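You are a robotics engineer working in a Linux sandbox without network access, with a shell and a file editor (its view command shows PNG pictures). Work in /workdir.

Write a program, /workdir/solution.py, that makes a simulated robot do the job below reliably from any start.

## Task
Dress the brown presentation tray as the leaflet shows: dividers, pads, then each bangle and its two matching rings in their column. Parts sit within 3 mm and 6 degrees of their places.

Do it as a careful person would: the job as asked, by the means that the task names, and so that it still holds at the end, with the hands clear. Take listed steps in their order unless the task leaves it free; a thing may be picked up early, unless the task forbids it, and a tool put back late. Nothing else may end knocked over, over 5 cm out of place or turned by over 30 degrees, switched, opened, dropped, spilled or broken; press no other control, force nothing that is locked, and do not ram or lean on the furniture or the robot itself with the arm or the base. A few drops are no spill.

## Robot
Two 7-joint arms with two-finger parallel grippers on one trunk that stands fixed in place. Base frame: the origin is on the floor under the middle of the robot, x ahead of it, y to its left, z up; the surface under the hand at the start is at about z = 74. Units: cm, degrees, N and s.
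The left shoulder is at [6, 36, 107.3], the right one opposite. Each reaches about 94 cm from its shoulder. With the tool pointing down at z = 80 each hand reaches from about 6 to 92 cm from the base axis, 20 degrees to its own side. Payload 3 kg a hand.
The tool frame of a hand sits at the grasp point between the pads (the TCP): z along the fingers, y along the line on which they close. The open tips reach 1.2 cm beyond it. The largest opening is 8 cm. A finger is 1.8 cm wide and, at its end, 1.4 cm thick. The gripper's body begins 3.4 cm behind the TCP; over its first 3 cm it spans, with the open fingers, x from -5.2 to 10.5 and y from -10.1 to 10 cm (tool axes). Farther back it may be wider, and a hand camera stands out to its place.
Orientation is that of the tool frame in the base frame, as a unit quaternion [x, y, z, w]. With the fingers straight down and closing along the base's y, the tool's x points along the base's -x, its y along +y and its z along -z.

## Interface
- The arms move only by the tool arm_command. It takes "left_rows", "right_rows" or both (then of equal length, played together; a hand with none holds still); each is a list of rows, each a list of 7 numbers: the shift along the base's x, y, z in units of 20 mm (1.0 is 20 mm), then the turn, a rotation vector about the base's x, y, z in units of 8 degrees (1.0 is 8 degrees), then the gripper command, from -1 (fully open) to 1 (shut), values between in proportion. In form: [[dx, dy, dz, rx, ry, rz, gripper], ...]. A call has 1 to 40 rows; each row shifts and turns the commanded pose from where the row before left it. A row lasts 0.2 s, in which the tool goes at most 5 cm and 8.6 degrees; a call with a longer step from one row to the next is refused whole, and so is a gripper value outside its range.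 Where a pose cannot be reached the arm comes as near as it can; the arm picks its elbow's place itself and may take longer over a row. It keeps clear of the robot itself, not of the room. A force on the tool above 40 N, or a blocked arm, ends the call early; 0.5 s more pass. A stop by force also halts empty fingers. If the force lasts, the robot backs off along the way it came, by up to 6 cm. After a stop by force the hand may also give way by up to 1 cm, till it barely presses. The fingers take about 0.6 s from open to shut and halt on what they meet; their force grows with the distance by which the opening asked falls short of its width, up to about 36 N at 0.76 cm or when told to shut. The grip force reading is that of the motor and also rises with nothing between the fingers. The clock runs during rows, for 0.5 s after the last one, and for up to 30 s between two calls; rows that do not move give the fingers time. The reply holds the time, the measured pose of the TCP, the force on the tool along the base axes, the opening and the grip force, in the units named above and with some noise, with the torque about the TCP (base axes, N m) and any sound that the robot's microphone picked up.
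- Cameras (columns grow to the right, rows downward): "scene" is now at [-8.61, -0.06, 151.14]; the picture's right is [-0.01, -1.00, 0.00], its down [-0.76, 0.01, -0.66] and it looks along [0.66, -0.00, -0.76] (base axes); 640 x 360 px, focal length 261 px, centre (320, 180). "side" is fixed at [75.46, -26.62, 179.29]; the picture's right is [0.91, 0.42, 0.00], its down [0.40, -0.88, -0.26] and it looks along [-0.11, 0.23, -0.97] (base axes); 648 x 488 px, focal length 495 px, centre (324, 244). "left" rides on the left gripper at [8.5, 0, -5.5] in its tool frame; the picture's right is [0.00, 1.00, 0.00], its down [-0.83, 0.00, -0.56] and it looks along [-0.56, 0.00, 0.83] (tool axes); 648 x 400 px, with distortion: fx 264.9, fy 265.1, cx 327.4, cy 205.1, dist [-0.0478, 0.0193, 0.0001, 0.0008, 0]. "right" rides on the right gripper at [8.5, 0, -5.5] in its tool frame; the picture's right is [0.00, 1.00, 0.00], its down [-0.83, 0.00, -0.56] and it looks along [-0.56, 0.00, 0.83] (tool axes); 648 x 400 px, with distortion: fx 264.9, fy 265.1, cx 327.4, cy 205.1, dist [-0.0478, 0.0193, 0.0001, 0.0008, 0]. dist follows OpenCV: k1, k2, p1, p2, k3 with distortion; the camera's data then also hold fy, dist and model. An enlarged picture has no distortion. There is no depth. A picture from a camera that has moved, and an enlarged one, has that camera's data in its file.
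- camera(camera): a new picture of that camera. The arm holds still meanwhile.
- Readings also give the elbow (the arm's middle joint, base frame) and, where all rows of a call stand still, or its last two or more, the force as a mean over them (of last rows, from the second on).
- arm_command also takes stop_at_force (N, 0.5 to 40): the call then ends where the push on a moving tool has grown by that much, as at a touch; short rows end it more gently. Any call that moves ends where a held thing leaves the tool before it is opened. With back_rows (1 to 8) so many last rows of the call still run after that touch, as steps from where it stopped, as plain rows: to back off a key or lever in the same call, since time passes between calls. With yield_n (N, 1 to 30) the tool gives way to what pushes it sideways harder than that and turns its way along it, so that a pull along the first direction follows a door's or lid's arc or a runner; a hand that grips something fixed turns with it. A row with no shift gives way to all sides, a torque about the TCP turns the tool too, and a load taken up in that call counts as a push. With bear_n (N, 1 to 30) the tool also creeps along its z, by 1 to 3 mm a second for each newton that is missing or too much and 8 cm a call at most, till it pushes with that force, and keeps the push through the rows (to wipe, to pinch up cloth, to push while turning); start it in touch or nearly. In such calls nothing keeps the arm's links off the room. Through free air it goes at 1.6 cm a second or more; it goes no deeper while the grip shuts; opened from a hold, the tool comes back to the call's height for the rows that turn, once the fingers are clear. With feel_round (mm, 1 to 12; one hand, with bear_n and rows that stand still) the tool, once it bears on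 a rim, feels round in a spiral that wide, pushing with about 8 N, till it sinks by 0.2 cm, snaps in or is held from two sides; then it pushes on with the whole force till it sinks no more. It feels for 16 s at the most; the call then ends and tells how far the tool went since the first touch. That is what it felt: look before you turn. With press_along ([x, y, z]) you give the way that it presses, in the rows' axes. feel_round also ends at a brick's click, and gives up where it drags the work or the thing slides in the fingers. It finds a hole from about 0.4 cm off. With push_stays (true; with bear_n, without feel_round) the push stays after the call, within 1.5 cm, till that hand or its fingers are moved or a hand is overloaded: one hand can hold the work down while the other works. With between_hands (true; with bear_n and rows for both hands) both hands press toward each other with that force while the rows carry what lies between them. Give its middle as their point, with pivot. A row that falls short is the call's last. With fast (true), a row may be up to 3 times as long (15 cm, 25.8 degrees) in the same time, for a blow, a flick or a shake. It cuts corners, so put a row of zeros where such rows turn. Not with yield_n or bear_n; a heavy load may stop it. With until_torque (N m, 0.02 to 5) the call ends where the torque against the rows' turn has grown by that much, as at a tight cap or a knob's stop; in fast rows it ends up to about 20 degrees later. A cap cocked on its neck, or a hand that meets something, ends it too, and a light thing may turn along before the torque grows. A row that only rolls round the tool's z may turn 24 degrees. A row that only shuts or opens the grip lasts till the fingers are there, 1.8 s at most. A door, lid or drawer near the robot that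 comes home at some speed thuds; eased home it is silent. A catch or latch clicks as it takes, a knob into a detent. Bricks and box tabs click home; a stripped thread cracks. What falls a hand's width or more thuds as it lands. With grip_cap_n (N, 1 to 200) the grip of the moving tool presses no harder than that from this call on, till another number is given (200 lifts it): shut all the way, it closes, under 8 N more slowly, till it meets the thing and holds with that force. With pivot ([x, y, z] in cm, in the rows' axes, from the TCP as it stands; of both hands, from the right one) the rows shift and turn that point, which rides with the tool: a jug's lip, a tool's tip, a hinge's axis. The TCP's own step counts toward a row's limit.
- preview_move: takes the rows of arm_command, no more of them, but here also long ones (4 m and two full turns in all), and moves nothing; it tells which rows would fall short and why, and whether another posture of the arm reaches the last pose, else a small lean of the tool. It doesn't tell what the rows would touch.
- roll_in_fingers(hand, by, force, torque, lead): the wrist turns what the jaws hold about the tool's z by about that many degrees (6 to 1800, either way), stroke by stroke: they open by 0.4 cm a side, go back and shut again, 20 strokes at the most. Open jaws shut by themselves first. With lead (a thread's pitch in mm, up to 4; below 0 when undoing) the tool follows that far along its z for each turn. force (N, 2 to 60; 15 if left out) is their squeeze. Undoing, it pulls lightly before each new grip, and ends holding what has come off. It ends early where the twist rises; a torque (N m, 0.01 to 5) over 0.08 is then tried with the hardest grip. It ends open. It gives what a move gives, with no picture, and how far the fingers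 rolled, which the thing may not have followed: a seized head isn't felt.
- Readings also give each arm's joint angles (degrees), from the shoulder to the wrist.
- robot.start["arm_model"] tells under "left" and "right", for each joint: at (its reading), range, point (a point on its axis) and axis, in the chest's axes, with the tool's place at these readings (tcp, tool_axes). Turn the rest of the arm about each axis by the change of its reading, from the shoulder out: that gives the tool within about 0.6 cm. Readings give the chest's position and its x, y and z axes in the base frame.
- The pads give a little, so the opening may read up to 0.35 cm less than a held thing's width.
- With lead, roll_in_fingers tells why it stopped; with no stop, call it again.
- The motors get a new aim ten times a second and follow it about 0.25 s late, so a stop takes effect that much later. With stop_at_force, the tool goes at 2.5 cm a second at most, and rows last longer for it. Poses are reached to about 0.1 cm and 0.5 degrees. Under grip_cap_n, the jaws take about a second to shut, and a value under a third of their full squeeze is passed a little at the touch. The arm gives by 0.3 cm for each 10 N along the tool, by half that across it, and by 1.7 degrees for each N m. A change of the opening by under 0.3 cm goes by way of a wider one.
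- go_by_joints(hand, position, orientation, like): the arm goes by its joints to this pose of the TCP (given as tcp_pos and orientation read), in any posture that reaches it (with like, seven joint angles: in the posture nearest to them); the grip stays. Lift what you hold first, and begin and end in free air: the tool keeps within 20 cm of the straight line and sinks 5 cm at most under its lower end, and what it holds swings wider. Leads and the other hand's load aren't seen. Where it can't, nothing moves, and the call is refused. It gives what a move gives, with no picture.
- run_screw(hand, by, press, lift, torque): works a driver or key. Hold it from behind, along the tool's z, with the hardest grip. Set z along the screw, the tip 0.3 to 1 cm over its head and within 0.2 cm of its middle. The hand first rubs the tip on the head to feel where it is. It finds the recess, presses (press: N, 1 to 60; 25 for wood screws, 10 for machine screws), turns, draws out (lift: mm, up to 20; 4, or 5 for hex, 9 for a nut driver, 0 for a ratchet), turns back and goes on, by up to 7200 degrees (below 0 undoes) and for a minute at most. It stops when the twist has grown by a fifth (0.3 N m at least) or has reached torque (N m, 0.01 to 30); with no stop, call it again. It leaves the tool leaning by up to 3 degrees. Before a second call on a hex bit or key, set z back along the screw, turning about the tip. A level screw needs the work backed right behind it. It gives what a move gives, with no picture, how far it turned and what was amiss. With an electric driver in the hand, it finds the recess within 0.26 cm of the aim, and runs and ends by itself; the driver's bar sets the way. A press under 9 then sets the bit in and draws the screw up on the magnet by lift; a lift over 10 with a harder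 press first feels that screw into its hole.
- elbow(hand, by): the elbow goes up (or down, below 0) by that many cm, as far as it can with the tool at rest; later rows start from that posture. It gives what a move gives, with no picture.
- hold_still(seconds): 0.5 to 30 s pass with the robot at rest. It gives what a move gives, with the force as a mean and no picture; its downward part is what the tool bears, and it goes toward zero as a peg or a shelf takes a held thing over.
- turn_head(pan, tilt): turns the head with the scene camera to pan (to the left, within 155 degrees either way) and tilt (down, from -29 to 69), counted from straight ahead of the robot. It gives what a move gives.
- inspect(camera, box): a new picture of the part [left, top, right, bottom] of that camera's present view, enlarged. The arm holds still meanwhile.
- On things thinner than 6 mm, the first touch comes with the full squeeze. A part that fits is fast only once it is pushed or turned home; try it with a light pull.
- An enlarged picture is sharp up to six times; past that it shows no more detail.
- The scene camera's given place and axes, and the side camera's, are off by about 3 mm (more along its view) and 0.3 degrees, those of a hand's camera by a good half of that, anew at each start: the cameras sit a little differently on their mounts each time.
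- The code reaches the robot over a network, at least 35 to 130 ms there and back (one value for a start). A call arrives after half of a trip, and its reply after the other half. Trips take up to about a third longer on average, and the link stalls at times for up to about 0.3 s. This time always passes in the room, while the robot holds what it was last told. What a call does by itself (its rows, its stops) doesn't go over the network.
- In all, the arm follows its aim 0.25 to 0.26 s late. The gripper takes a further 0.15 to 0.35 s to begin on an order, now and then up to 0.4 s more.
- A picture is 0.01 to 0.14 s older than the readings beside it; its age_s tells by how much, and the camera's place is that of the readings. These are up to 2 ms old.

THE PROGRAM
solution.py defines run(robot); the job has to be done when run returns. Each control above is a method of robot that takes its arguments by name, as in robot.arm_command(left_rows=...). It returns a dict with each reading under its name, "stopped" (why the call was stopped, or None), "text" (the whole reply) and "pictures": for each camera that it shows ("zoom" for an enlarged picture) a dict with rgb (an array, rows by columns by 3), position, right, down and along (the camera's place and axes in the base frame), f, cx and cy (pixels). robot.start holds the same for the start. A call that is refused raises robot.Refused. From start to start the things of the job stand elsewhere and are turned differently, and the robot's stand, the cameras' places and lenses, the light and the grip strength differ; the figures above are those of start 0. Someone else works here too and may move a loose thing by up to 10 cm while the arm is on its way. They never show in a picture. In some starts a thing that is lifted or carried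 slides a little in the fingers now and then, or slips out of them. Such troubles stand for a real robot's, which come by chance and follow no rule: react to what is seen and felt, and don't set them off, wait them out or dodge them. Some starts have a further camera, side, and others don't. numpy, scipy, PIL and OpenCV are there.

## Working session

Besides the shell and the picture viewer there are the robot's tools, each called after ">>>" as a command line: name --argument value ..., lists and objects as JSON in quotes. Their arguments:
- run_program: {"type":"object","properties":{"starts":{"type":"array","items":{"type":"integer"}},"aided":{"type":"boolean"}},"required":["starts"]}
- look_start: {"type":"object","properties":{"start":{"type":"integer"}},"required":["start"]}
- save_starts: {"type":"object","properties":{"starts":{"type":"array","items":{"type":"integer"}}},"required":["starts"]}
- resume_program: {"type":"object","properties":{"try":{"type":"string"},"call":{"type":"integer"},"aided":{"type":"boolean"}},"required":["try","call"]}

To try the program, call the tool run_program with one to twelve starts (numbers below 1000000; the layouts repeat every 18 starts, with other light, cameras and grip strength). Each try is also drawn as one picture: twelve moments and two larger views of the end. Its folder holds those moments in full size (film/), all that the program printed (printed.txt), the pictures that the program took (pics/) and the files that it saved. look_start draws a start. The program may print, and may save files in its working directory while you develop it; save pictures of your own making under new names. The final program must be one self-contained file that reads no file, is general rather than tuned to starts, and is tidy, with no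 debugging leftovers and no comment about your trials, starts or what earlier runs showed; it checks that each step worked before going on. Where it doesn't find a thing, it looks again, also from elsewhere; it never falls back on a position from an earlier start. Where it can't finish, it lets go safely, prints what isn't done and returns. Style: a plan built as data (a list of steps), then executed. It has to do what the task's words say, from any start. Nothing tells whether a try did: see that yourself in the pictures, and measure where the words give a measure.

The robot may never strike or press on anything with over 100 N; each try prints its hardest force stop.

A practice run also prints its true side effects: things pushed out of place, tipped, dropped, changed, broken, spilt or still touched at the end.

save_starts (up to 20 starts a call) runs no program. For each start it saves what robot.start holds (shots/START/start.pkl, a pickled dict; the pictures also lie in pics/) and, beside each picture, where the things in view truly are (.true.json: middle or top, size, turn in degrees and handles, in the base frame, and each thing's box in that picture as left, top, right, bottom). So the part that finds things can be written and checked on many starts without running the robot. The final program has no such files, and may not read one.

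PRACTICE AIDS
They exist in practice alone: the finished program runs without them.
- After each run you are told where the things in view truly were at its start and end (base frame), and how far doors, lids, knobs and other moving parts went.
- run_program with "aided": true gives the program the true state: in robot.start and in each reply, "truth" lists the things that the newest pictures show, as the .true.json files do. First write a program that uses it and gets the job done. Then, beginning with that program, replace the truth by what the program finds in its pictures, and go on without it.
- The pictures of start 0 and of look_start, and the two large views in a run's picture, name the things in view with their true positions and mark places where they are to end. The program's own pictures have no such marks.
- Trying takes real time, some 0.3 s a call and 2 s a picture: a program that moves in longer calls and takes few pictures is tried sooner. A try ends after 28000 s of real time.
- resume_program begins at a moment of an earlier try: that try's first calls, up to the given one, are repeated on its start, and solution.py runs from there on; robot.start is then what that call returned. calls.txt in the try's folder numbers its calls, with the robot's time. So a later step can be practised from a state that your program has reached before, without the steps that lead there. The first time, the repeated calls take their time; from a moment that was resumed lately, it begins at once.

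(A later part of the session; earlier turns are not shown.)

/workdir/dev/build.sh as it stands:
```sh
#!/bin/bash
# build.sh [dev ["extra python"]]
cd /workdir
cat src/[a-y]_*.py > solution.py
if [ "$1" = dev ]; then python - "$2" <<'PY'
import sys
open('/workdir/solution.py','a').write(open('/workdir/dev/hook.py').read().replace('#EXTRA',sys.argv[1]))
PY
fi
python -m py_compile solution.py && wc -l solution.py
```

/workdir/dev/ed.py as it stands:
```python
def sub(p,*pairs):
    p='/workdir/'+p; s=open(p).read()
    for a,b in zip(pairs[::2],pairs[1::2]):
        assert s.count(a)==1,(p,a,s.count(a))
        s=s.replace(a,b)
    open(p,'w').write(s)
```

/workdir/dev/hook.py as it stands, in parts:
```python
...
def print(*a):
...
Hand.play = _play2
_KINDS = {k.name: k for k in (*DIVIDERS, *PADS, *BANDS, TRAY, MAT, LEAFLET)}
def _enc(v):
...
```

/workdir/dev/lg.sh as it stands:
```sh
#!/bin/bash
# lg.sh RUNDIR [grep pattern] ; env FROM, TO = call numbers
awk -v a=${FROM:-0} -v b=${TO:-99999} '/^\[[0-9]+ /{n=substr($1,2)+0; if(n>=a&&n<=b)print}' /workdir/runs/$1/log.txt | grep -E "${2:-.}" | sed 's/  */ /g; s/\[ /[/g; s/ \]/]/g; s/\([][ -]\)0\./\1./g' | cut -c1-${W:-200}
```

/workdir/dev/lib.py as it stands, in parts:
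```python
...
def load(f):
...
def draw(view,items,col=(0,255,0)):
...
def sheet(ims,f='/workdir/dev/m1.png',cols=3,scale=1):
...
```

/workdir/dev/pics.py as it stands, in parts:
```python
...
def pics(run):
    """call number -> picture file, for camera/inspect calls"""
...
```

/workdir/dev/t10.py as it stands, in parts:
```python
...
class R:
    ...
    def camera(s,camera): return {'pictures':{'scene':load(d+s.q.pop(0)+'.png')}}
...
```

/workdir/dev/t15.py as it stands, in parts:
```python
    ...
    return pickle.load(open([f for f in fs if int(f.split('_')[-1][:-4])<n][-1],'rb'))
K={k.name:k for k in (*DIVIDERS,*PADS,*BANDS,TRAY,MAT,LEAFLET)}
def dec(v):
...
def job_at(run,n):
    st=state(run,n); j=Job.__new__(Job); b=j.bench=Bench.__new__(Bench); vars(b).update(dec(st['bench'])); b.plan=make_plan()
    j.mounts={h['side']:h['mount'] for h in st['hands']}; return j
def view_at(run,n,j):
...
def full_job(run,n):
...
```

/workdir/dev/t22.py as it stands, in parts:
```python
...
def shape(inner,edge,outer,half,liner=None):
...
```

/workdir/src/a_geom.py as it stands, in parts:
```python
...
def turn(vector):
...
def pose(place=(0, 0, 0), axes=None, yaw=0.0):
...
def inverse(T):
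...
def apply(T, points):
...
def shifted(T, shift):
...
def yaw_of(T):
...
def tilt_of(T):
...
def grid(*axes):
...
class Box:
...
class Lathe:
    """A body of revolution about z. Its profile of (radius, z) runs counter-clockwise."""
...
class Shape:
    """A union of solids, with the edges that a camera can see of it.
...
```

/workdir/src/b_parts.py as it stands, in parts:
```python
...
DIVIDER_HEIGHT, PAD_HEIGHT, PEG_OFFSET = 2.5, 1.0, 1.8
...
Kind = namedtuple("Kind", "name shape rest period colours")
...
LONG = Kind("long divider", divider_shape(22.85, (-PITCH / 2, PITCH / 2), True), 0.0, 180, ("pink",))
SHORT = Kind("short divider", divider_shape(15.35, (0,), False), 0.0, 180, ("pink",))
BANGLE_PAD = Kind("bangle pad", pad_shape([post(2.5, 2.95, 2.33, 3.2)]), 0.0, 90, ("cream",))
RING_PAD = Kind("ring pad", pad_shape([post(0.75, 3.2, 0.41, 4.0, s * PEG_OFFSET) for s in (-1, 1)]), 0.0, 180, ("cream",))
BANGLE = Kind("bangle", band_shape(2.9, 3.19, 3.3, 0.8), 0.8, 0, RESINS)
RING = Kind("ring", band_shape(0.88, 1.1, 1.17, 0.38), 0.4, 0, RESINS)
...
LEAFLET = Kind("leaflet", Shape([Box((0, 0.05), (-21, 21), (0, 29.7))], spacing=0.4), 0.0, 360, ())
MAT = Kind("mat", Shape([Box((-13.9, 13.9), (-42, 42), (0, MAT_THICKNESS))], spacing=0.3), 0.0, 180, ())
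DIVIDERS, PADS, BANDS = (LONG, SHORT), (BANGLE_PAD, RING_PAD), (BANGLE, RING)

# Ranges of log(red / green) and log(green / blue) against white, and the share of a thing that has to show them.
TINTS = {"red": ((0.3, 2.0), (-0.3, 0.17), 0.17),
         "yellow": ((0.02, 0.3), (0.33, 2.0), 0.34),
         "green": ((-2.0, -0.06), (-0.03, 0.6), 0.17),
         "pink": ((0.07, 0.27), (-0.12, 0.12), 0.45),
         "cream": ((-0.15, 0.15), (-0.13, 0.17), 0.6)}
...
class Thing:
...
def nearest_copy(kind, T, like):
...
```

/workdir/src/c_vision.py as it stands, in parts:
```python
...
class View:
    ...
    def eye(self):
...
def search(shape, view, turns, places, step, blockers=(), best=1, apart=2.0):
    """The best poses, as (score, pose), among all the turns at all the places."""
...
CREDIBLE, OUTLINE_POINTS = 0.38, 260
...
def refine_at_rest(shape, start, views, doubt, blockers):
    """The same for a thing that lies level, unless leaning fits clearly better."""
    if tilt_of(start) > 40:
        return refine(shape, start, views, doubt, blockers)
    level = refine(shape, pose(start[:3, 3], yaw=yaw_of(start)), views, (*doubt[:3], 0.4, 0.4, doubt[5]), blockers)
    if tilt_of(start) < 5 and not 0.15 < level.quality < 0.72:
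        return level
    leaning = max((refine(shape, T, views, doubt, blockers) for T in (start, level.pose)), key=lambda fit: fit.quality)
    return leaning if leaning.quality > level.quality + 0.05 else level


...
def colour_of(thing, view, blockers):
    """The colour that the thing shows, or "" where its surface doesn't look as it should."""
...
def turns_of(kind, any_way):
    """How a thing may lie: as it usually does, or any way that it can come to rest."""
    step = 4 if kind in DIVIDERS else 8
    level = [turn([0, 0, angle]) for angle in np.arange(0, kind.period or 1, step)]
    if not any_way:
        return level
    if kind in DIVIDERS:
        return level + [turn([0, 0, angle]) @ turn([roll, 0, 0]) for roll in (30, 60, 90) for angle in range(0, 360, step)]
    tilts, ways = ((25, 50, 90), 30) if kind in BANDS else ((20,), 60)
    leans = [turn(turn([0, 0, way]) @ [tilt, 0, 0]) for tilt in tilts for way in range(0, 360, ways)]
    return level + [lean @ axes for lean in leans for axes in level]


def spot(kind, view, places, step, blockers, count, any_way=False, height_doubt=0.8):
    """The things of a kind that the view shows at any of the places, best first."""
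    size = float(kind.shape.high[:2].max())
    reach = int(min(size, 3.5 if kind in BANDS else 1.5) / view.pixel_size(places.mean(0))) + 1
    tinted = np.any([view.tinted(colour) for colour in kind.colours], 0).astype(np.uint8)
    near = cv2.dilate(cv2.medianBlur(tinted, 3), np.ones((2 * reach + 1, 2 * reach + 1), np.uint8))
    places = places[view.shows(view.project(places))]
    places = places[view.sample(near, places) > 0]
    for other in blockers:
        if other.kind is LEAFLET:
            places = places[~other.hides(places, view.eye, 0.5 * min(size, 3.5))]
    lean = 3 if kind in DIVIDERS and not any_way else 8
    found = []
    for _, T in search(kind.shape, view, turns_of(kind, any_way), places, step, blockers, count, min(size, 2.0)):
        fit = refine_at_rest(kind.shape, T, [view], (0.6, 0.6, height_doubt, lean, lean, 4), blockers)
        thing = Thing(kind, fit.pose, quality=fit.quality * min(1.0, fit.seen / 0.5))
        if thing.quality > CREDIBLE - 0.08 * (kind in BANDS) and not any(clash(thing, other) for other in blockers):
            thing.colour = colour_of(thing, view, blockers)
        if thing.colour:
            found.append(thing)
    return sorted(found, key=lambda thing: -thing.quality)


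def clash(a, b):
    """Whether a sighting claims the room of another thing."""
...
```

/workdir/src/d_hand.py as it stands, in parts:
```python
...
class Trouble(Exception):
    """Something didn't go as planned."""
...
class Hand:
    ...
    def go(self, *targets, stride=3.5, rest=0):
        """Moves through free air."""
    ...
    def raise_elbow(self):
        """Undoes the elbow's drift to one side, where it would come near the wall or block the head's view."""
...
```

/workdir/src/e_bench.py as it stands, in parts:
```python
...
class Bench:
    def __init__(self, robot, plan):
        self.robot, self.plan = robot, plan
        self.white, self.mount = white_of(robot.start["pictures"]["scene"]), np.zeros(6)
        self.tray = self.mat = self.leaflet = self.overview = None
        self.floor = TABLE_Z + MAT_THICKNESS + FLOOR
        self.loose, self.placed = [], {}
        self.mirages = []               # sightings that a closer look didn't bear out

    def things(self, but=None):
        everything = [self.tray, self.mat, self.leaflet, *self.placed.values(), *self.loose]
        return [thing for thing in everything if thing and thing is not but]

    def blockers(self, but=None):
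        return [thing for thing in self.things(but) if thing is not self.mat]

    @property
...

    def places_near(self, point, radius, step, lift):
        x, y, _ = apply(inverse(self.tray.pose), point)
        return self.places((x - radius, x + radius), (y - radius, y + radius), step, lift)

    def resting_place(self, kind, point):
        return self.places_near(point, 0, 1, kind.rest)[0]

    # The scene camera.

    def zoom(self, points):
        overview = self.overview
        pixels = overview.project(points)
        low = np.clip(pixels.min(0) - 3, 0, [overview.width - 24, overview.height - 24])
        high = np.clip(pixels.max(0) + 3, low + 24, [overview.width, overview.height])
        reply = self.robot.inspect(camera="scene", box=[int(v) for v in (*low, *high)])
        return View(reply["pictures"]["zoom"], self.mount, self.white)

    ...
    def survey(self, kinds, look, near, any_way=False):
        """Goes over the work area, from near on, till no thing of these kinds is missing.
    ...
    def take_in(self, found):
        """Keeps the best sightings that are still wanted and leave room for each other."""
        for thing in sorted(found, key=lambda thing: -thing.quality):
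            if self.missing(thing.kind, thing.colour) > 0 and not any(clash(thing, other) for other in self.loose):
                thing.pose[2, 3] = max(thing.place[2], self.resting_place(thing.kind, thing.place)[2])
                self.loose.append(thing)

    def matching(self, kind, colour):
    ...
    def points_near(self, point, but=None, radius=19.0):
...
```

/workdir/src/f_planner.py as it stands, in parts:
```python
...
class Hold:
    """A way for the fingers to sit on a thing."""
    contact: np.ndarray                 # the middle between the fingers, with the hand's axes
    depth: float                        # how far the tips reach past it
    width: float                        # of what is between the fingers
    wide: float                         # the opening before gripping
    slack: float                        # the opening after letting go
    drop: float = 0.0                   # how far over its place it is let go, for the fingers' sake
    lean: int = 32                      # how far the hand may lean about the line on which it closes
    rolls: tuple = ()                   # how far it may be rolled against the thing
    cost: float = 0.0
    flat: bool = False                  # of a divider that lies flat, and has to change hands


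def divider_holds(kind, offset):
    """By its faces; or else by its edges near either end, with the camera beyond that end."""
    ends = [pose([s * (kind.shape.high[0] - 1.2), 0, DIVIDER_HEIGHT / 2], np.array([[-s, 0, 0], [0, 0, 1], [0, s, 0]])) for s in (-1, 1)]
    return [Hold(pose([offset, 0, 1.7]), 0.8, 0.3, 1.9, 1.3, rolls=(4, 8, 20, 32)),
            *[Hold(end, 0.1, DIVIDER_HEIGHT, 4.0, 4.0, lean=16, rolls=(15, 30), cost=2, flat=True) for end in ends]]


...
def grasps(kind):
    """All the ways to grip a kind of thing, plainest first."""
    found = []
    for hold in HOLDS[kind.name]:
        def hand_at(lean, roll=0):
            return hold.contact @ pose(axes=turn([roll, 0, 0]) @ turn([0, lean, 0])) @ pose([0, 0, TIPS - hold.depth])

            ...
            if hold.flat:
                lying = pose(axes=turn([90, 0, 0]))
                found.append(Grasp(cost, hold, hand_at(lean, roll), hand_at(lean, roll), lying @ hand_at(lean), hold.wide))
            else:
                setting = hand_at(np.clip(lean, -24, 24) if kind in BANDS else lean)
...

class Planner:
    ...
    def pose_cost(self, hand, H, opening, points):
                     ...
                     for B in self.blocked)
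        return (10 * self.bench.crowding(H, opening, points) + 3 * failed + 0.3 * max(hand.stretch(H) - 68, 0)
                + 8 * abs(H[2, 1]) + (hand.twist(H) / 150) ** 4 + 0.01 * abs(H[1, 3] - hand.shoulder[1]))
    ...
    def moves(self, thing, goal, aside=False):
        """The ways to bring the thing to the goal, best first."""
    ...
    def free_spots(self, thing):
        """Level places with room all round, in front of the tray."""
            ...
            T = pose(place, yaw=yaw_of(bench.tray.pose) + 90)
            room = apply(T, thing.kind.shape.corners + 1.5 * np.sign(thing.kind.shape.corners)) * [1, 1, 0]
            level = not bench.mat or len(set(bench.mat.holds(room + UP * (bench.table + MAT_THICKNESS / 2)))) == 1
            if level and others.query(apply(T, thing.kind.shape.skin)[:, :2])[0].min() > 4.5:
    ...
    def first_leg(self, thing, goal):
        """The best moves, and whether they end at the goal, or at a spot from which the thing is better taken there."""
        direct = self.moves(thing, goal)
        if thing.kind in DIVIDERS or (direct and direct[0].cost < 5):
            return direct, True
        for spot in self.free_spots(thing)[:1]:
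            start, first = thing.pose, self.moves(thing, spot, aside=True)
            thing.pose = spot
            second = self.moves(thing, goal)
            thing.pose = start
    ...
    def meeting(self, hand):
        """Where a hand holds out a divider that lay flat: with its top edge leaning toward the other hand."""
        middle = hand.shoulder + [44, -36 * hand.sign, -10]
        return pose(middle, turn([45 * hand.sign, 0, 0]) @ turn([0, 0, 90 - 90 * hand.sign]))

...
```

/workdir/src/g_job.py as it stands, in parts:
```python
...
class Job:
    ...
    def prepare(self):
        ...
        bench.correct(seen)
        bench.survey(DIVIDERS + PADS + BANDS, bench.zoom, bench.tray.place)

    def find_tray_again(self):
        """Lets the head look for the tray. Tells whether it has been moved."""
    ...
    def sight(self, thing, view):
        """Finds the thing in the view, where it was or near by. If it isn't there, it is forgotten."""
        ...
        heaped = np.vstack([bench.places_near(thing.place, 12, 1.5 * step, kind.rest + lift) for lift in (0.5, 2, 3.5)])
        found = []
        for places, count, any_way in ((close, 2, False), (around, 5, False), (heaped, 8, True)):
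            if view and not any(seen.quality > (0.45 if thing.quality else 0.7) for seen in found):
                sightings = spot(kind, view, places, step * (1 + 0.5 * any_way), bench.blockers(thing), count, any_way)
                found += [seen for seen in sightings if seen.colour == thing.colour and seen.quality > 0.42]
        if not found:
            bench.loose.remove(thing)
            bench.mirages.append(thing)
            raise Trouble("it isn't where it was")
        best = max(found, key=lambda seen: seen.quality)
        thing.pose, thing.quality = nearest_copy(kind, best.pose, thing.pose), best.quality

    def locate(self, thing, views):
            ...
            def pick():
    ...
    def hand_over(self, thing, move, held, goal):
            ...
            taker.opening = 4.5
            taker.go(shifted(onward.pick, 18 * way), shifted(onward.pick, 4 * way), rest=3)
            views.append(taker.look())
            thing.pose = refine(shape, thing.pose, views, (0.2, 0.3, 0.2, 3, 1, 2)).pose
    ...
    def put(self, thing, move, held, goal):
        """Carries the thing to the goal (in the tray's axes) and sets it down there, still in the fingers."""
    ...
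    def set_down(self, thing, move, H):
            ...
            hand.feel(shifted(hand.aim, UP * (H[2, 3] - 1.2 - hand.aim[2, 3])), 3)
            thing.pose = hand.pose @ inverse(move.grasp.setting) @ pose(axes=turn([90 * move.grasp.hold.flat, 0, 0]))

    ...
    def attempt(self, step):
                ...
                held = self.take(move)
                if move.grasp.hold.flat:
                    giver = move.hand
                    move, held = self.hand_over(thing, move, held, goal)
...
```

```bash
cd /workdir/dev; cat pics.py; sed -n '172,178p' ../runs/014_start7/calls.txt | cut -c1-220; cat > t28.py <<'E'
from t15 import *
def raw(run,n):
    im=np.array(Image.open(pics(run)[n]).convert('RGB')); o=np.zeros((400,648,3),np.uint8); o[:im.shape[0],:im.shape[1]]=im[:400]; return o
if __name__=='__main__':
    sheet([raw(a.split(':')[0],int(a.split(':')[1])) for a in sys.argv[1:]],cols=2)
E
python t28.py 014_start10:106 014_start10:110 014_start10:112 014_start7:66
```

```text
import re,glob,os
def pics(run):
    """call number -> picture file, for camera/inspect calls"""
    d=f'/workdir/runs/{run}/'
    calls=[l.split() for l in open(d+'calls.txt')]
    ns=[int(c[0]) for c in calls if c[3] in ('camera','inspect')]
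    fs=[f for f in sorted(glob.glob(d+'pics/*.png'),key=lambda f:int(os.path.basename(f).split('_')[0])) if not os.path.basename(f).startswith('000')]
    return dict(zip(ns,fs))
172 446.3 s arm_command
173 449.9 s arm_command
174 450.1 s camera
175 452.9 s arm_command
176 453.7 s arm_command
177 454.8 s arm_command
178 456.4 s arm_command
```

View /workdir/dev/m1.png

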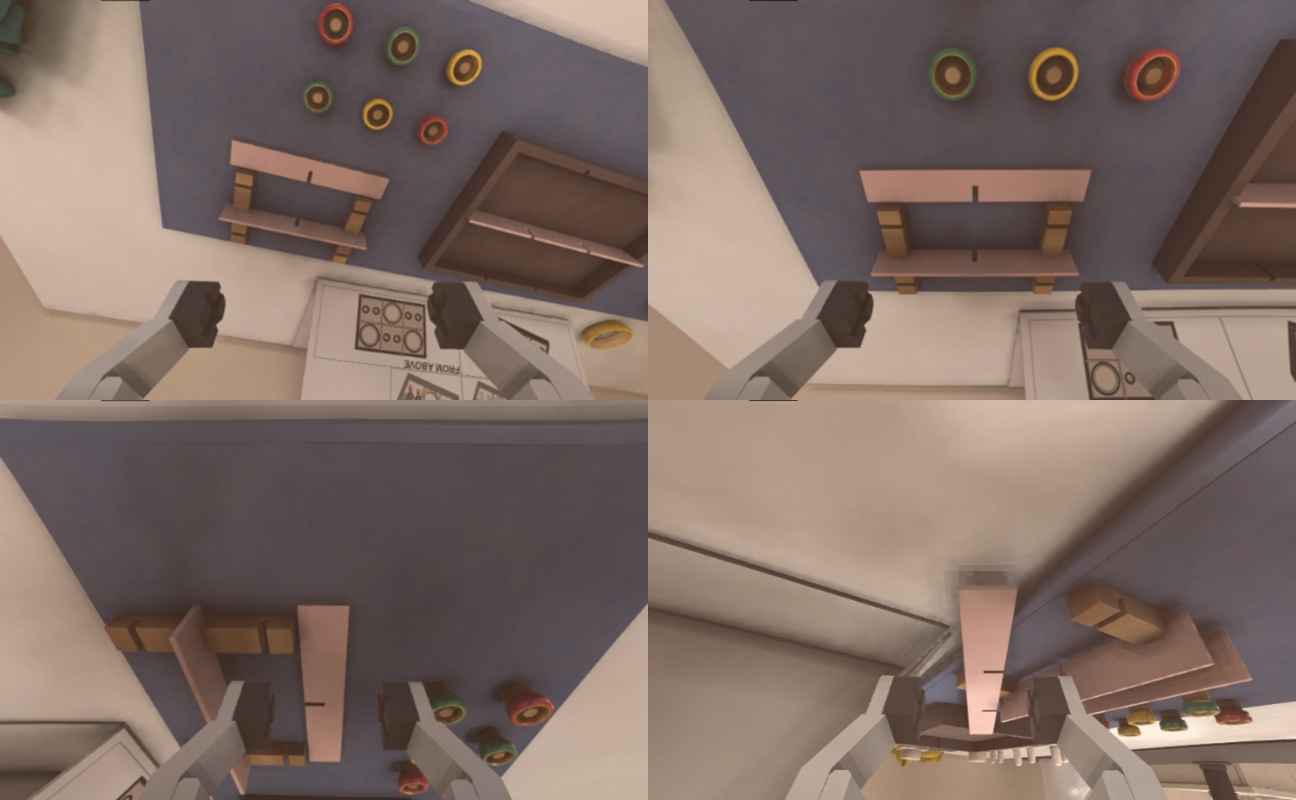

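```bash
cd /workdir; ls runs/014_start7/film; FROM=171 TO=186 W=250 dev/lg.sh 014_start7; python - <<'E'
import pickle,numpy as np,glob
np.set_printoptions(precision=1,suppress=True)
for r,n in (('014_start7',159),('014_start9',94),('014_start7',71)):
    st=pickle.load(open(f'runs/{r}/state_{n}.pkl','rb'))
    for h in st['hands']: print(r,n,h['side'],h['pose'][:3,3],h['elbow'],h['pose'][:3,0],h['opening'])
E
grep -c . runs/014_start7/calls.txt; sed -n '84,90p' runs/014_start7/calls.txt;  sed -n '107,115p' runs/014_start9/calls.txt
```

```text
00_0s.png
01_13s.png
02_42s.png
03_59s.png
04_84s.png
05_105s.png
06_183s.png
07_254s.png
08_300s.png
09_353s.png
10_506s.png
11_590s.png
[171 441s] took w 2.44 err [-.01 -.1 .04] f [.2 .9 .1]
[175 453s] STOP stopped in row 10 (left hand): the arm was blocked; the commanded pose is now the measured one
[177 455s] STOP stopped in row 3 (left hand): the arm was blocked; the commanded pose is now the measured one
[179 458s] elbow left [-3.05 48.14 136.28] [-3.98 42.46 138.03]
[182 467s] feel True off [.14 -. 1.44] f [-.2 -1. 1.8]
[182 467s] aside [44.64 -23.05 74.15] yaw -90.0 tilt 89.8
[185 472s] TROUBLE stopped in row 3 (left hand): the arm was blocked 
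[185 472s] PRINT right short divider: stopped in row 3 (left hand): the arm was blocked
[185 472s] STEP right short divider cpu 232
[186 472s] choose right cost 4.4/2.0 pick [43.37 -29.52 75.26] yaw 89.8 tilt .2 put [43.52 .13 98.96] yaw -.0 tilt 45.0 FLAT
014_start7 159 left [ 39.8  42.1 110.3] [ -7.9  42.1 136.2] [ 1. -0. -0.] 8.0
014_start7 159 right [ 63.5 -18.2  90.1] [ 25.3 -34.2 133.4] [ 0.  1. -0.] 8.0
014_start9 94 left [ 40.   42.  110.4] [ -5.7  28.4 136.9] [1. 0. 0.] 8.0
014_start9 94 right [ 68.7 -22.6  90.1] [ 28.4 -35.1 131. ] [-0.  1.  0.] 8.0
014_start7 71 left [ 40.1  42.  110.4] [ -6.3  31.9 137.3] [1. 0. 0.] 8.0
014_start7 71 right [ 76.5 -36.2  83.7] [ 33.9 -49.2 118.1] [-0.5  0.8  0.4] 8.0
214
84 240.2 s camera
85 244.4 s arm_command
86 244.5 s camera
87 245.6 s arm_command
88 249.0 s arm_command
89 250.5 s arm_command
90 251.7 s arm_command
107 235.6 s arm_command
108 239.3 s arm_command
109 239.4 s camera
110 246.8 s arm_command
111 246.9 s camera
112 247.9 s arm_command
113 251.4 s arm_command
114 253.4 s arm_command
115 254.6 s arm_command
```

```bash
cd /workdir/dev && python - <<'E'
from ed import sub
sub('src/b_parts.py','''DIVIDERS, PADS, BANDS = (LONG, SHORT), (BANGLE_PAD, RING_PAD), (BANGLE, RING)
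''','''DIVIDERS, PADS, BANDS = (LONG, SHORT), (BANGLE_PAD, RING_PAD), (BANGLE, RING)

# What the dividers and the rings stand in at first, in their own axes.
RACK = Kind("rack", Shape([Box((s * 4.5, s * 6.3), (-1.7, 1.7), (-0.25, 0.8)) for s in (-1, 1)]), 0.25, 180, ())
STAND = Kind("stand", Shape([Lathe([(0, -1.4), (0.9, -1.4), (0.9, -0.4), (0, -0.4)])]), 1.4, 0, ())
HOLDERS = {LONG.name: RACK, SHORT.name: RACK, RING.name: STAND}
''')
sub('src/c_vision.py','''def spot(kind,''','''def recognise(kind, T, view, blockers, doubt):
    """The thing that the view shows near T, or None."""
    fit = refine_at_rest(kind.shape, T, [view], doubt, blockers)
    thing = Thing(kind, fit.pose, quality=fit.quality * min(1.0, fit.seen / 0.5))
    if thing.quality > CREDIBLE - 0.08 * (kind in BANDS) and not any(clash(thing, other) for other in blockers):
        thing.colour = colour_of(thing, view, blockers)
    return thing if thing.colour else None


def spot(kind,''','''    found = []
    for _, T in search(kind.shape, view, turns_of(kind, any_way), places, step, blockers, count, min(size, 2.0)):
        fit = refine_at_rest(kind.shape, T, [view], (0.6, 0.6, height_doubt, lean, lean, 4), blockers)
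        thing = Thing(kind, fit.pose, quality=fit.quality * min(1.0, fit.seen / 0.5))
        if thing.quality > CREDIBLE - 0.08 * (kind in BANDS) and not any(clash(thing, other) for other in blockers):
            thing.colour = colour_of(thing, view, blockers)
        if thing.colour:
            found.append(thing)
    return sorted(found, key=lambda thing: -thing.quality)
''','''    best = search(kind.shape, view, turns_of(kind, any_way), places, step, blockers, count, min(size, 2.0))
    return list(filter(None, (recognise(kind, T, view, blockers, (0.6, 0.6, height_doubt, lean, lean, 4)) for _, T in best)))
''','"""The things of a kind that the view shows at any of the places, best first."""','"""The things of a kind that the view shows at any of the places."""')
sub('src/e_bench.py','''        self.loose, self.placed = [], {}
''','''        self.loose, self.placed, self.holders = [], {}, []
''','''        everything = [self.tray, self.mat, self.leaflet, *self.placed.values(), *self.loose]
''','''        everything = [self.tray, self.mat, self.leaflet, *self.holders, *self.placed.values(), *self.loose]
''','''if thing is not self.mat]
''','''if thing.kind not in (MAT, RACK, STAND)]
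''','''    # The scene camera.
''','''    def likelihood(self, seen, but=None):
        """A sighting's quality, less something if it hangs in the air, or stands in a way that it seldom would."""
        points = seen.points
        gap = min(cKDTree(self.points_near(seen.place, but)).query(points)[0].min(), points[:, 2].min() - self.table)
        return seen.quality - 0.15 * max(gap - 0.5, 0) - 0.1 * (seen.kind in DIVIDERS and 15 < tilt_of(seen.pose) < 75)

    # The scene camera.
''','''        for thing in sorted(found, key=lambda thing: -thing.quality):
''','''        for thing in sorted(found, key=self.likelihood, reverse=True):
''')
sub('src/g_job.py','''        bench.survey(DIVIDERS + PADS + BANDS, bench.zoom, bench.tray.place)
''','''        bench.survey(DIVIDERS + PADS + BANDS, bench.zoom, bench.tray.place)
        bench.holders = [Thing(HOLDERS[thing.kind.name], thing.pose) for thing in bench.loose if thing.kind.name in HOLDERS]
''','''        found = []
        for places, count, any_way in ((close, 2, False), (around, 5, False), (heaped, 8, True)):
            if view and not any(seen.quality > (0.45 if thing.quality else 0.7) for seen in found):
                sightings = spot(kind, view, places, step * (1 + 0.5 * any_way), bench.blockers(thing), count, any_way)
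                found += [seen for seen in sightings if seen.colour == thing.colour and seen.quality > 0.42]
        if not found:
            bench.loose.remove(thing)
            bench.mirages.append(thing)
            raise Trouble("it isn't where it was")
        best = max(found, key=lambda seen: seen.quality)
        thing.pose, thing.quality = nearest_copy(kind, best.pose, thing.pose), best.quality
''','''        blockers, best, score = bench.blockers(thing), None, 0.42
        for places, count, any_way in ((None, 1, False), (close, 2, False), (around, 5, False), (heaped, 8, True)):
            if not view or (best and score > (0.7 if places is close or not thing.quality else 0.45)):
                break
            if places is None:
                sightings = [thing.quality and recognise(kind, thing.pose, view, blockers, (0.5, 0.5, 0.5, 5, 5, 3))]
            else:
                sightings = spot(kind, view, places, step * (1 + 0.5 * any_way), blockers, count, any_way)
            for seen in filter(None, sightings):
                if seen.colour == thing.colour and bench.likelihood(seen, thing) > score:
                    best, score = seen, bench.likelihood(seen, thing)
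        if not best:
            bench.loose.remove(thing)
            bench.mirages.append(thing)
            raise Trouble("it isn't where it was")
        thing.pose, thing.quality = nearest_copy(kind, best.pose, thing.pose), best.quality
''','''            taker.go(shifted(onward.pick, 18 * way), shifted(onward.pick, 4 * way), rest=3)
''','''            for back in (18, 4):
                taker.raise_elbow()
                taker.go(shifted(onward.pick, back * way), rest=3)
''','''inverse(move.grasp.setting) @ pose(axes=turn([90 * move.grasp.hold.flat, 0, 0]))''','''inverse(move.grasp.setting) @ (LYING if move.grasp.hold.flat else np.eye(4))''',
'''                if move.grasp.hold.flat:
''','''                if move.grasp.hold.flat and direct:
''')
sub('src/f_planner.py','''    flat: bool = False                  # of a divider that lies flat, and has to change hands
''','''    flat: bool = False                  # of a divider that lies flat, and has to change hands
    aside: bool = False                 # good only for putting it aside


LYING = pose(axes=turn([90, 0, 0]))
''','''    """By its faces; or else by its edges near either end, with the camera beyond that end."""
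    ends = [pose([s * (kind.shape.high[0] - 1.2), 0, DIVIDER_HEIGHT / 2], np.array([[-s, 0, 0], [0, 0, 1], [0, s, 0]])) for s in (-1, 1)]
    return [Hold(pose([offset, 0, 1.7]), 0.8, 0.3, 1.9, 1.3, rolls=(4, 8, 20, 32)),
            *[Hold(end, 0.1, DIVIDER_HEIGHT, 4.0, 4.0, lean=16, rolls=(15, 30), cost=2, flat=True) for end in ends]]
''','''    """By its faces; or else by its edges, best near an end, which leaves room for the other hand."""
    holds = [Hold(pose([offset, 0, 1.7]), 0.8, 0.3, 1.9, 1.3, rolls=(4, 8, 20, 32))]
    for s, x in itertools.product((-1, 1), (kind.shape.high[0] - 1.2, 2.5, 0)):
        contact = pose([s * x, 0, DIVIDER_HEIGHT / 2], np.array([[-s, 0, 0], [0, 0, 1], [0, s, 0]]))
        holds.append(Hold(contact, 0.1, DIVIDER_HEIGHT, 4.0, 4.0, lean=16, rolls=(15, 30), cost=2, flat=True, aside=x < 3))
    return holds
''','''                lying = pose(axes=turn([90, 0, 0]))
''','','lying @ hand_at(lean)','LYING @ hand_at(lean)','+ 3 * failed','+ 4 * failed',
'''                break
            picks =''','''                break
            if (thing.kind in DIVIDERS and not grasp.hold.flat) if aside else grasp.hold.aside:
                continue
            picks =''',
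'''        if thing.kind in DIVIDERS or (direct and direct[0].cost < 5):
''','''        if direct and direct[0].cost < 5:
''','''            thing.pose = spot
''','''            thing.pose = spot @ LYING if thing.kind in DIVIDERS else spot
''','''        middle = hand.shoulder + [44, -36 * hand.sign, -10]
''','''        middle = hand.shoulder + [44, 8 - 36 * hand.sign, -13]
''')
sub('dev/hook.py','TRAY, MAT, LEAFLET)}','TRAY, MAT, LEAFLET, RACK, STAND)}')
sub('dev/t15.py','TRAY,MAT,LEAFLET)}','TRAY,MAT,LEAFLET,RACK,STAND)}','b=j.bench=Bench.__new__(Bench);','b=j.bench=Bench.__new__(Bench); b.holders=[];')
E
cat > t29.py <<'E'
from t15 import *
def tr(run,n,name):
    T=pickle.load(open(f'/workdir/runs/{run}/truths.pkl','rb')); k=max(k for k in T if k<=n); return [(t['centre'],t['tilt']) for t in T[k] if name in t['name']]
for run,n,lost in (('014_start7',189,0),('014_start7',189,1),('014_start7',207,1),('014_start10',106,1),('014_start10',110,0)):
    j=full_job(run,min(n,187) if '7' in run else 118); b=j.bench; v=view_at(run,n,j)
    j0=job_at(run,50); b.holders=[Thing(HOLDERS[t.kind.name],t.pose) for t in j0.bench.loose if t.kind.name in HOLDERS]
    th=max(b.matching(SHORT,'pink'),key=lambda t:tilt_of(t.pose))
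    if lost: th.pose=pose(th.place+[2,1,0],yaw=90); th.quality=0
    t=time.process_time(); j.sight(th,v); print(run,n,th.place,tilt_of(th.pose).__round__(1),round(th.quality,2),round(time.process_time()-t,1),tr(run,n,'short'))
j.planner.blocked=[]
t=time.process_time(); mv,d=j.planner.first_leg(th,b.tray.pose@b.plan[1].goal); print(d,round(time.process_time()-t,1),[(m.hand.side,round(m.cost,1),m.pick[:3,3],round(yaw_of(m.pick)),m.put[:3,3],round(yaw_of(m.put))) for m in mv[:3]])
sheet([draw(view_at('014_start10',n,j),[(h.kind.shape,h.pose) for h in b.holders]) for n in (110,112)],cols=2)
E
python t29.py; grep -h "leaflet" ../runs/014_start*/log.txt | cut -c1-250
```

```text
014_start7 189 [ 44.64 -22.98  74.05] 88.6 0.78 0.1 [([62.7, -1.3, 76.7], 0), ([43.3, -22.9, 74.1], 90)]
014_start7 189 [ 45.24 -21.59  76.21] 37.7 0.92 21.7 [([62.7, -1.3, 76.7], 0), ([43.3, -22.9, 74.1], 90)]
014_start7 207 [ 44.62 -23.    74.05] 88.6 0.84 21.0 [([62.7, -1.3, 76.7], 0), ([43.3, -22.9, 74.1], 90)]
014_start10 106 [ 63.69 -22.43  75.22] 89.7 0.79 21.5 [([62.5, -22.4, 75.1], 90), ([68.6, -22.5, 76.5], 0)]
014_start10 110 [ 63.71 -22.39  75.21] 89.5 0.75 0.1 [([62.5, -22.4, 75.1], 90), ([68.6, -22.5, 76.5], 0)]
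True 1.4 [('right', np.float64(11.6), array([ 62.42, -28.86,  76.3 ]), 90, array([43.52,  8.12, 95.96]), 0), ('left', np.float64(11.9), array([ 62.48, -15.91,  76.29]), -90, array([43.52,  7.9 , 95.96]), 0), ('left', np.float64(12.5), array([ 62.48, -15.76,  76.27]), -90, array([43.37,  7.9 , 95.95]), 3)]
[4 5s] tray [62.64  4.69 75.52] yaw 0.2 tilt 0.1 mat [60.45  4.   74.03] yaw 0.3 tilt 0.1 leaflet [79.13  3.01 74.85] yaw 1.5 tilt 25.4
[4 6s] tray [62.56  5.   75.48] yaw 0.2 tilt 0.1 mat [60.36  4.68 73.99] yaw 0.4 tilt 0.1 leaflet [78.86  5.14 74.13] yaw -0.1 tilt 25.5
[4 6s] tray [61.79 -4.65 75.48] yaw 0.6 tilt 0.1 mat [59.72 -4.84 74.01] yaw 0.7 tilt 0.2 leaflet [77.89 -9.49 73.68] yaw 0.1 tilt 24.3
[4 5s] tray [67.78  4.96 75.52] yaw -0.3 tilt 0.1 mat [65.61  4.49 74.03] yaw -0.1 tilt 0.1 leaflet [84.08  0.59 74.42] yaw 0.2 tilt 24.6
[4 5s] tray [67.87 -4.44 75.52] yaw 0.2 tilt 0.1 mat [65.74 -4.93 74.03] yaw 0.3 tilt 0.1 leaflet [83.65 -6.39 74.67] yaw 4.6 tilt 25.3
```

View /workdir/dev/m1.png

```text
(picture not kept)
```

```bash
cd /workdir/dev && python - <<'E'
from ed import sub
sub('src/b_parts.py','Box((s * 4.5, s * 6.3)','Box((s * 4.8, s * 6.6)')
sub('src/c_vision.py','''    """How a thing may lie: as it usually does, or any way that it can come to rest."""''','''    """How a thing may lie, in groups: as it usually does, or any way that it can come to rest."""''',
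'''        return level
    if kind in DIVIDERS:
        return level + [turn([0, 0, angle]) @ turn([roll, 0, 0]) for roll in (30, 60, 90) for angle in range(0, 360, step)]
''','''        return [level]
    if kind in DIVIDERS:
        return [level] + [[turn([0, 0, angle]) @ turn([roll, 0, 0]) for roll in rolls for angle in range(0, 360, step)]
                          for rolls in ((30, 60), (90,))]
''','''    return level + [lean @ axes for lean in leans for axes in level]
''','''    return [level, [lean @ axes for lean in leans for axes in level]]
''','''    best = search(kind.shape, view, turns_of(kind, any_way), places, step, blockers, count, min(size, 2.0))
    return list(filter(None, (recognise(kind, T, view, blockers, (0.6, 0.6, height_doubt, lean, lean, 4)) for _, T in best)))
''','''    found = [recognise(kind, T, view, blockers, (0.6, 0.6, height_doubt, lean, lean, 4)) for turns in turns_of(kind, any_way)
             for _, T in search(kind.shape, view, turns, places, step, blockers, count, min(size, 2.0))]
    return [thing for thing in found if thing]
''')
sub('src/g_job.py','(heaped, 8, True)','(heaped, 5, True)')
E
cat >> t29.py <<'E'
P=j.planner; sp=P.free_spots(th); print(len(sp),sp[0][:3,3])
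f=P.moves(th,sp[0],aside=True); print([(m.hand.side,round(m.cost,1),m.pick[:3,3],round(yaw_of(m.pick)),m.put[:3,3],round(yaw_of(m.put))) for m in f[:2]])
m=f[0]; print(P.pose_cost(m.hand,m.pick,4,b.points_near(th.place,th)),P.pose_cost(m.hand,m.put,4,b.points_near(sp[0][:3,3],th)),m.grasp.cost)
th.pose=sp[0]@LYING
f=P.moves(th,b.tray.pose@b.plan[1].goal); print([(m.hand.side,round(m.cost,1),m.pick[:3,3],round(yaw_of(m.pick))) for m in f[:2]])
E
python t29.py
```

```text
014_start7 189 [ 44.64 -22.98  74.05] 88.6 0.78 0.2 [([62.7, -1.3, 76.7], 0), ([43.3, -22.9, 74.1], 90)]
014_start7 189 [ 44.33 -22.61  74.52] 85.4 0.65 35.8 [([62.7, -1.3, 76.7], 0), ([43.3, -22.9, 74.1], 90)]
014_start7 207 [ 44.62 -23.    74.05] 88.6 0.84 35.0 [([62.7, -1.3, 76.7], 0), ([43.3, -22.9, 74.1], 90)]
014_start10 106 [ 63.69 -22.43  75.22] 89.7 0.79 28.6 [([62.5, -22.4, 75.1], 90), ([68.6, -22.5, 76.5], 0)]
014_start10 110 [ 63.71 -22.39  75.21] 89.5 0.75 0.2 [([62.5, -22.4, 75.1], 90), ([68.6, -22.5, 76.5], 0)]
True 1.6 [('right', np.float64(11.6), array([ 62.42, -28.86,  76.3 ]), 90, array([43.52,  8.12, 95.96]), 0), ('right', np.float64(13.0), array([ 62.42, -29.01,  76.29]), 90, array([43.37,  8.12, 95.95]), -3), ('left', np.float64(13.4), array([ 62.48, -15.91,  76.29]), -90, array([43.52,  7.9 , 95.96]), 0)]
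32 [44.1  -9.38 73.97]
[('right', np.float64(10.3), array([ 62.44, -24.89,  76.3 ]), 90, array([ 42.78, -11.84,  75.07]), 88), ('right', np.float64(10.4), array([ 62.45, -22.39,  76.29]), 90, array([42.85, -9.34, 75.07]), 88)]
2.0660798410655636 6.2414958843733945 2.0
[('right', np.float64(12.2), array([ 45.17, -15.88,  75.07]), 88), ('left', np.float64(14.1), array([45.53, -2.94, 75.07]), -92)]
```

```bash
cd /workdir/dev && python - <<'E'
from ed import sub
sub('src/f_planner.py','LYING = pose(axes=turn([90, 0, 0]))','LYING = pose([0, DIVIDER_HEIGHT / 2, 0.15], turn([90, 0, 0]))','Hold(contact, 0.1, DIVIDER_HEIGHT','Hold(contact, -0.05, DIVIDER_HEIGHT')
E
sed -i "s/for run,n,lost in .*/for run,n,lost in (('014_start10',110,0),):/" t29.py; python t29.py
cd ..; dev/build.sh dev 'DEV["troubles"]=9
DEV["drop"]=lambda name,tries,v: (0.0 if tries>=1 or "divider" in name else 0.4)
DEV["stop"]=lambda name,v,t: t>1700'
```

```text
014_start10 110 [ 63.71 -22.39  75.21] 89.5 0.75 0.1 [([62.5, -22.4, 75.1], 90), ([68.6, -22.5, 76.5], 0)]
True 1.1 [('right', np.float64(10.5), array([ 62.41, -28.86,  76.45]), 90, array([43.52,  8.01, 96.07]), 0), ('right', np.float64(11.9), array([ 62.41, -29.03,  76.44]), 90, array([43.35,  8.02, 96.06]), -3), ('right', np.float64(12.0), array([ 62.42, -28.69,  76.44]), 90, array([43.7 ,  8.02, 96.06]), 3)]
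32 [44.1  -9.38 73.97]
[('right', np.float64(9.0), array([ 62.43, -24.89,  76.45]), 90, array([ 44.03, -11.88,  75.37]), 88), ('right', np.float64(9.8), array([ 62.45, -22.39,  76.44]), 90, array([44.1 , -9.38, 75.37]), 88)]
0.18824772919172106 6.775041197306026 2.0
[('right', np.float64(9.9), array([ 43.92, -15.85,  75.37]), 88), ('left', np.float64(11.8), array([44.28, -2.91, 75.37]), -92)]
1786 solution.py
```

```bash
cd /workdir/dev && python - <<'E'
from ed import sub
sub('src/f_planner.py','''            room = apply(T, thing.kind.shape.corners + 1.5 * np.sign(thing.kind.shape.corners)) * [1, 1, 0]
''','''            room = apply(T, np.maximum(thing.kind.shape.high + 1.5, 4.5) * grid((-1, 1), (-1, 1), [0])) * [1, 1, 0]
''')
E
python t29.py
cd ..; dev/build.sh dev 'DEV["troubles"]=9
DEV["drop"]=lambda name,tries,v: (0.0 if tries>=1 or "divider" in name else 0.4)
DEV["stop"]=lambda name,v,t: t>1700'
```

```text
014_start10 110 [ 63.71 -22.39  75.21] 89.5 0.75 0.1 [([62.5, -22.4, 75.1], 90), ([68.6, -22.5, 76.5], 0)]
False 1.0 [('right', np.float64(2.4), array([ 62.43, -24.89,  76.45]), 90, array([ 40.95, -14.79,  75.37]), 88), ('right', np.float64(2.5), array([ 62.45, -22.39,  76.44]), 90, array([ 41.02, -12.29,  75.37]), 88), ('right', np.float64(6.8), array([ 62.43, -25.06,  76.43]), 90, array([ 40.95, -14.97,  75.35]), 88)]
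29 [ 41.02 -12.29  73.97]
[('right', np.float64(2.4), array([ 62.43, -24.89,  76.45]), 90, array([ 40.95, -14.79,  75.37]), 88), ('right', np.float64(2.5), array([ 62.45, -22.39,  76.44]), 90, array([ 41.02, -12.29,  75.37]), 88)]
0.18824772919172106 0.21200839688907944 2.0
[('right', np.float64(2.4), array([ 40.84, -18.77,  75.37]), 88), ('left', np.float64(2.8), array([41.2 , -5.82, 75.37]), -92)]
1786 solution.py
```

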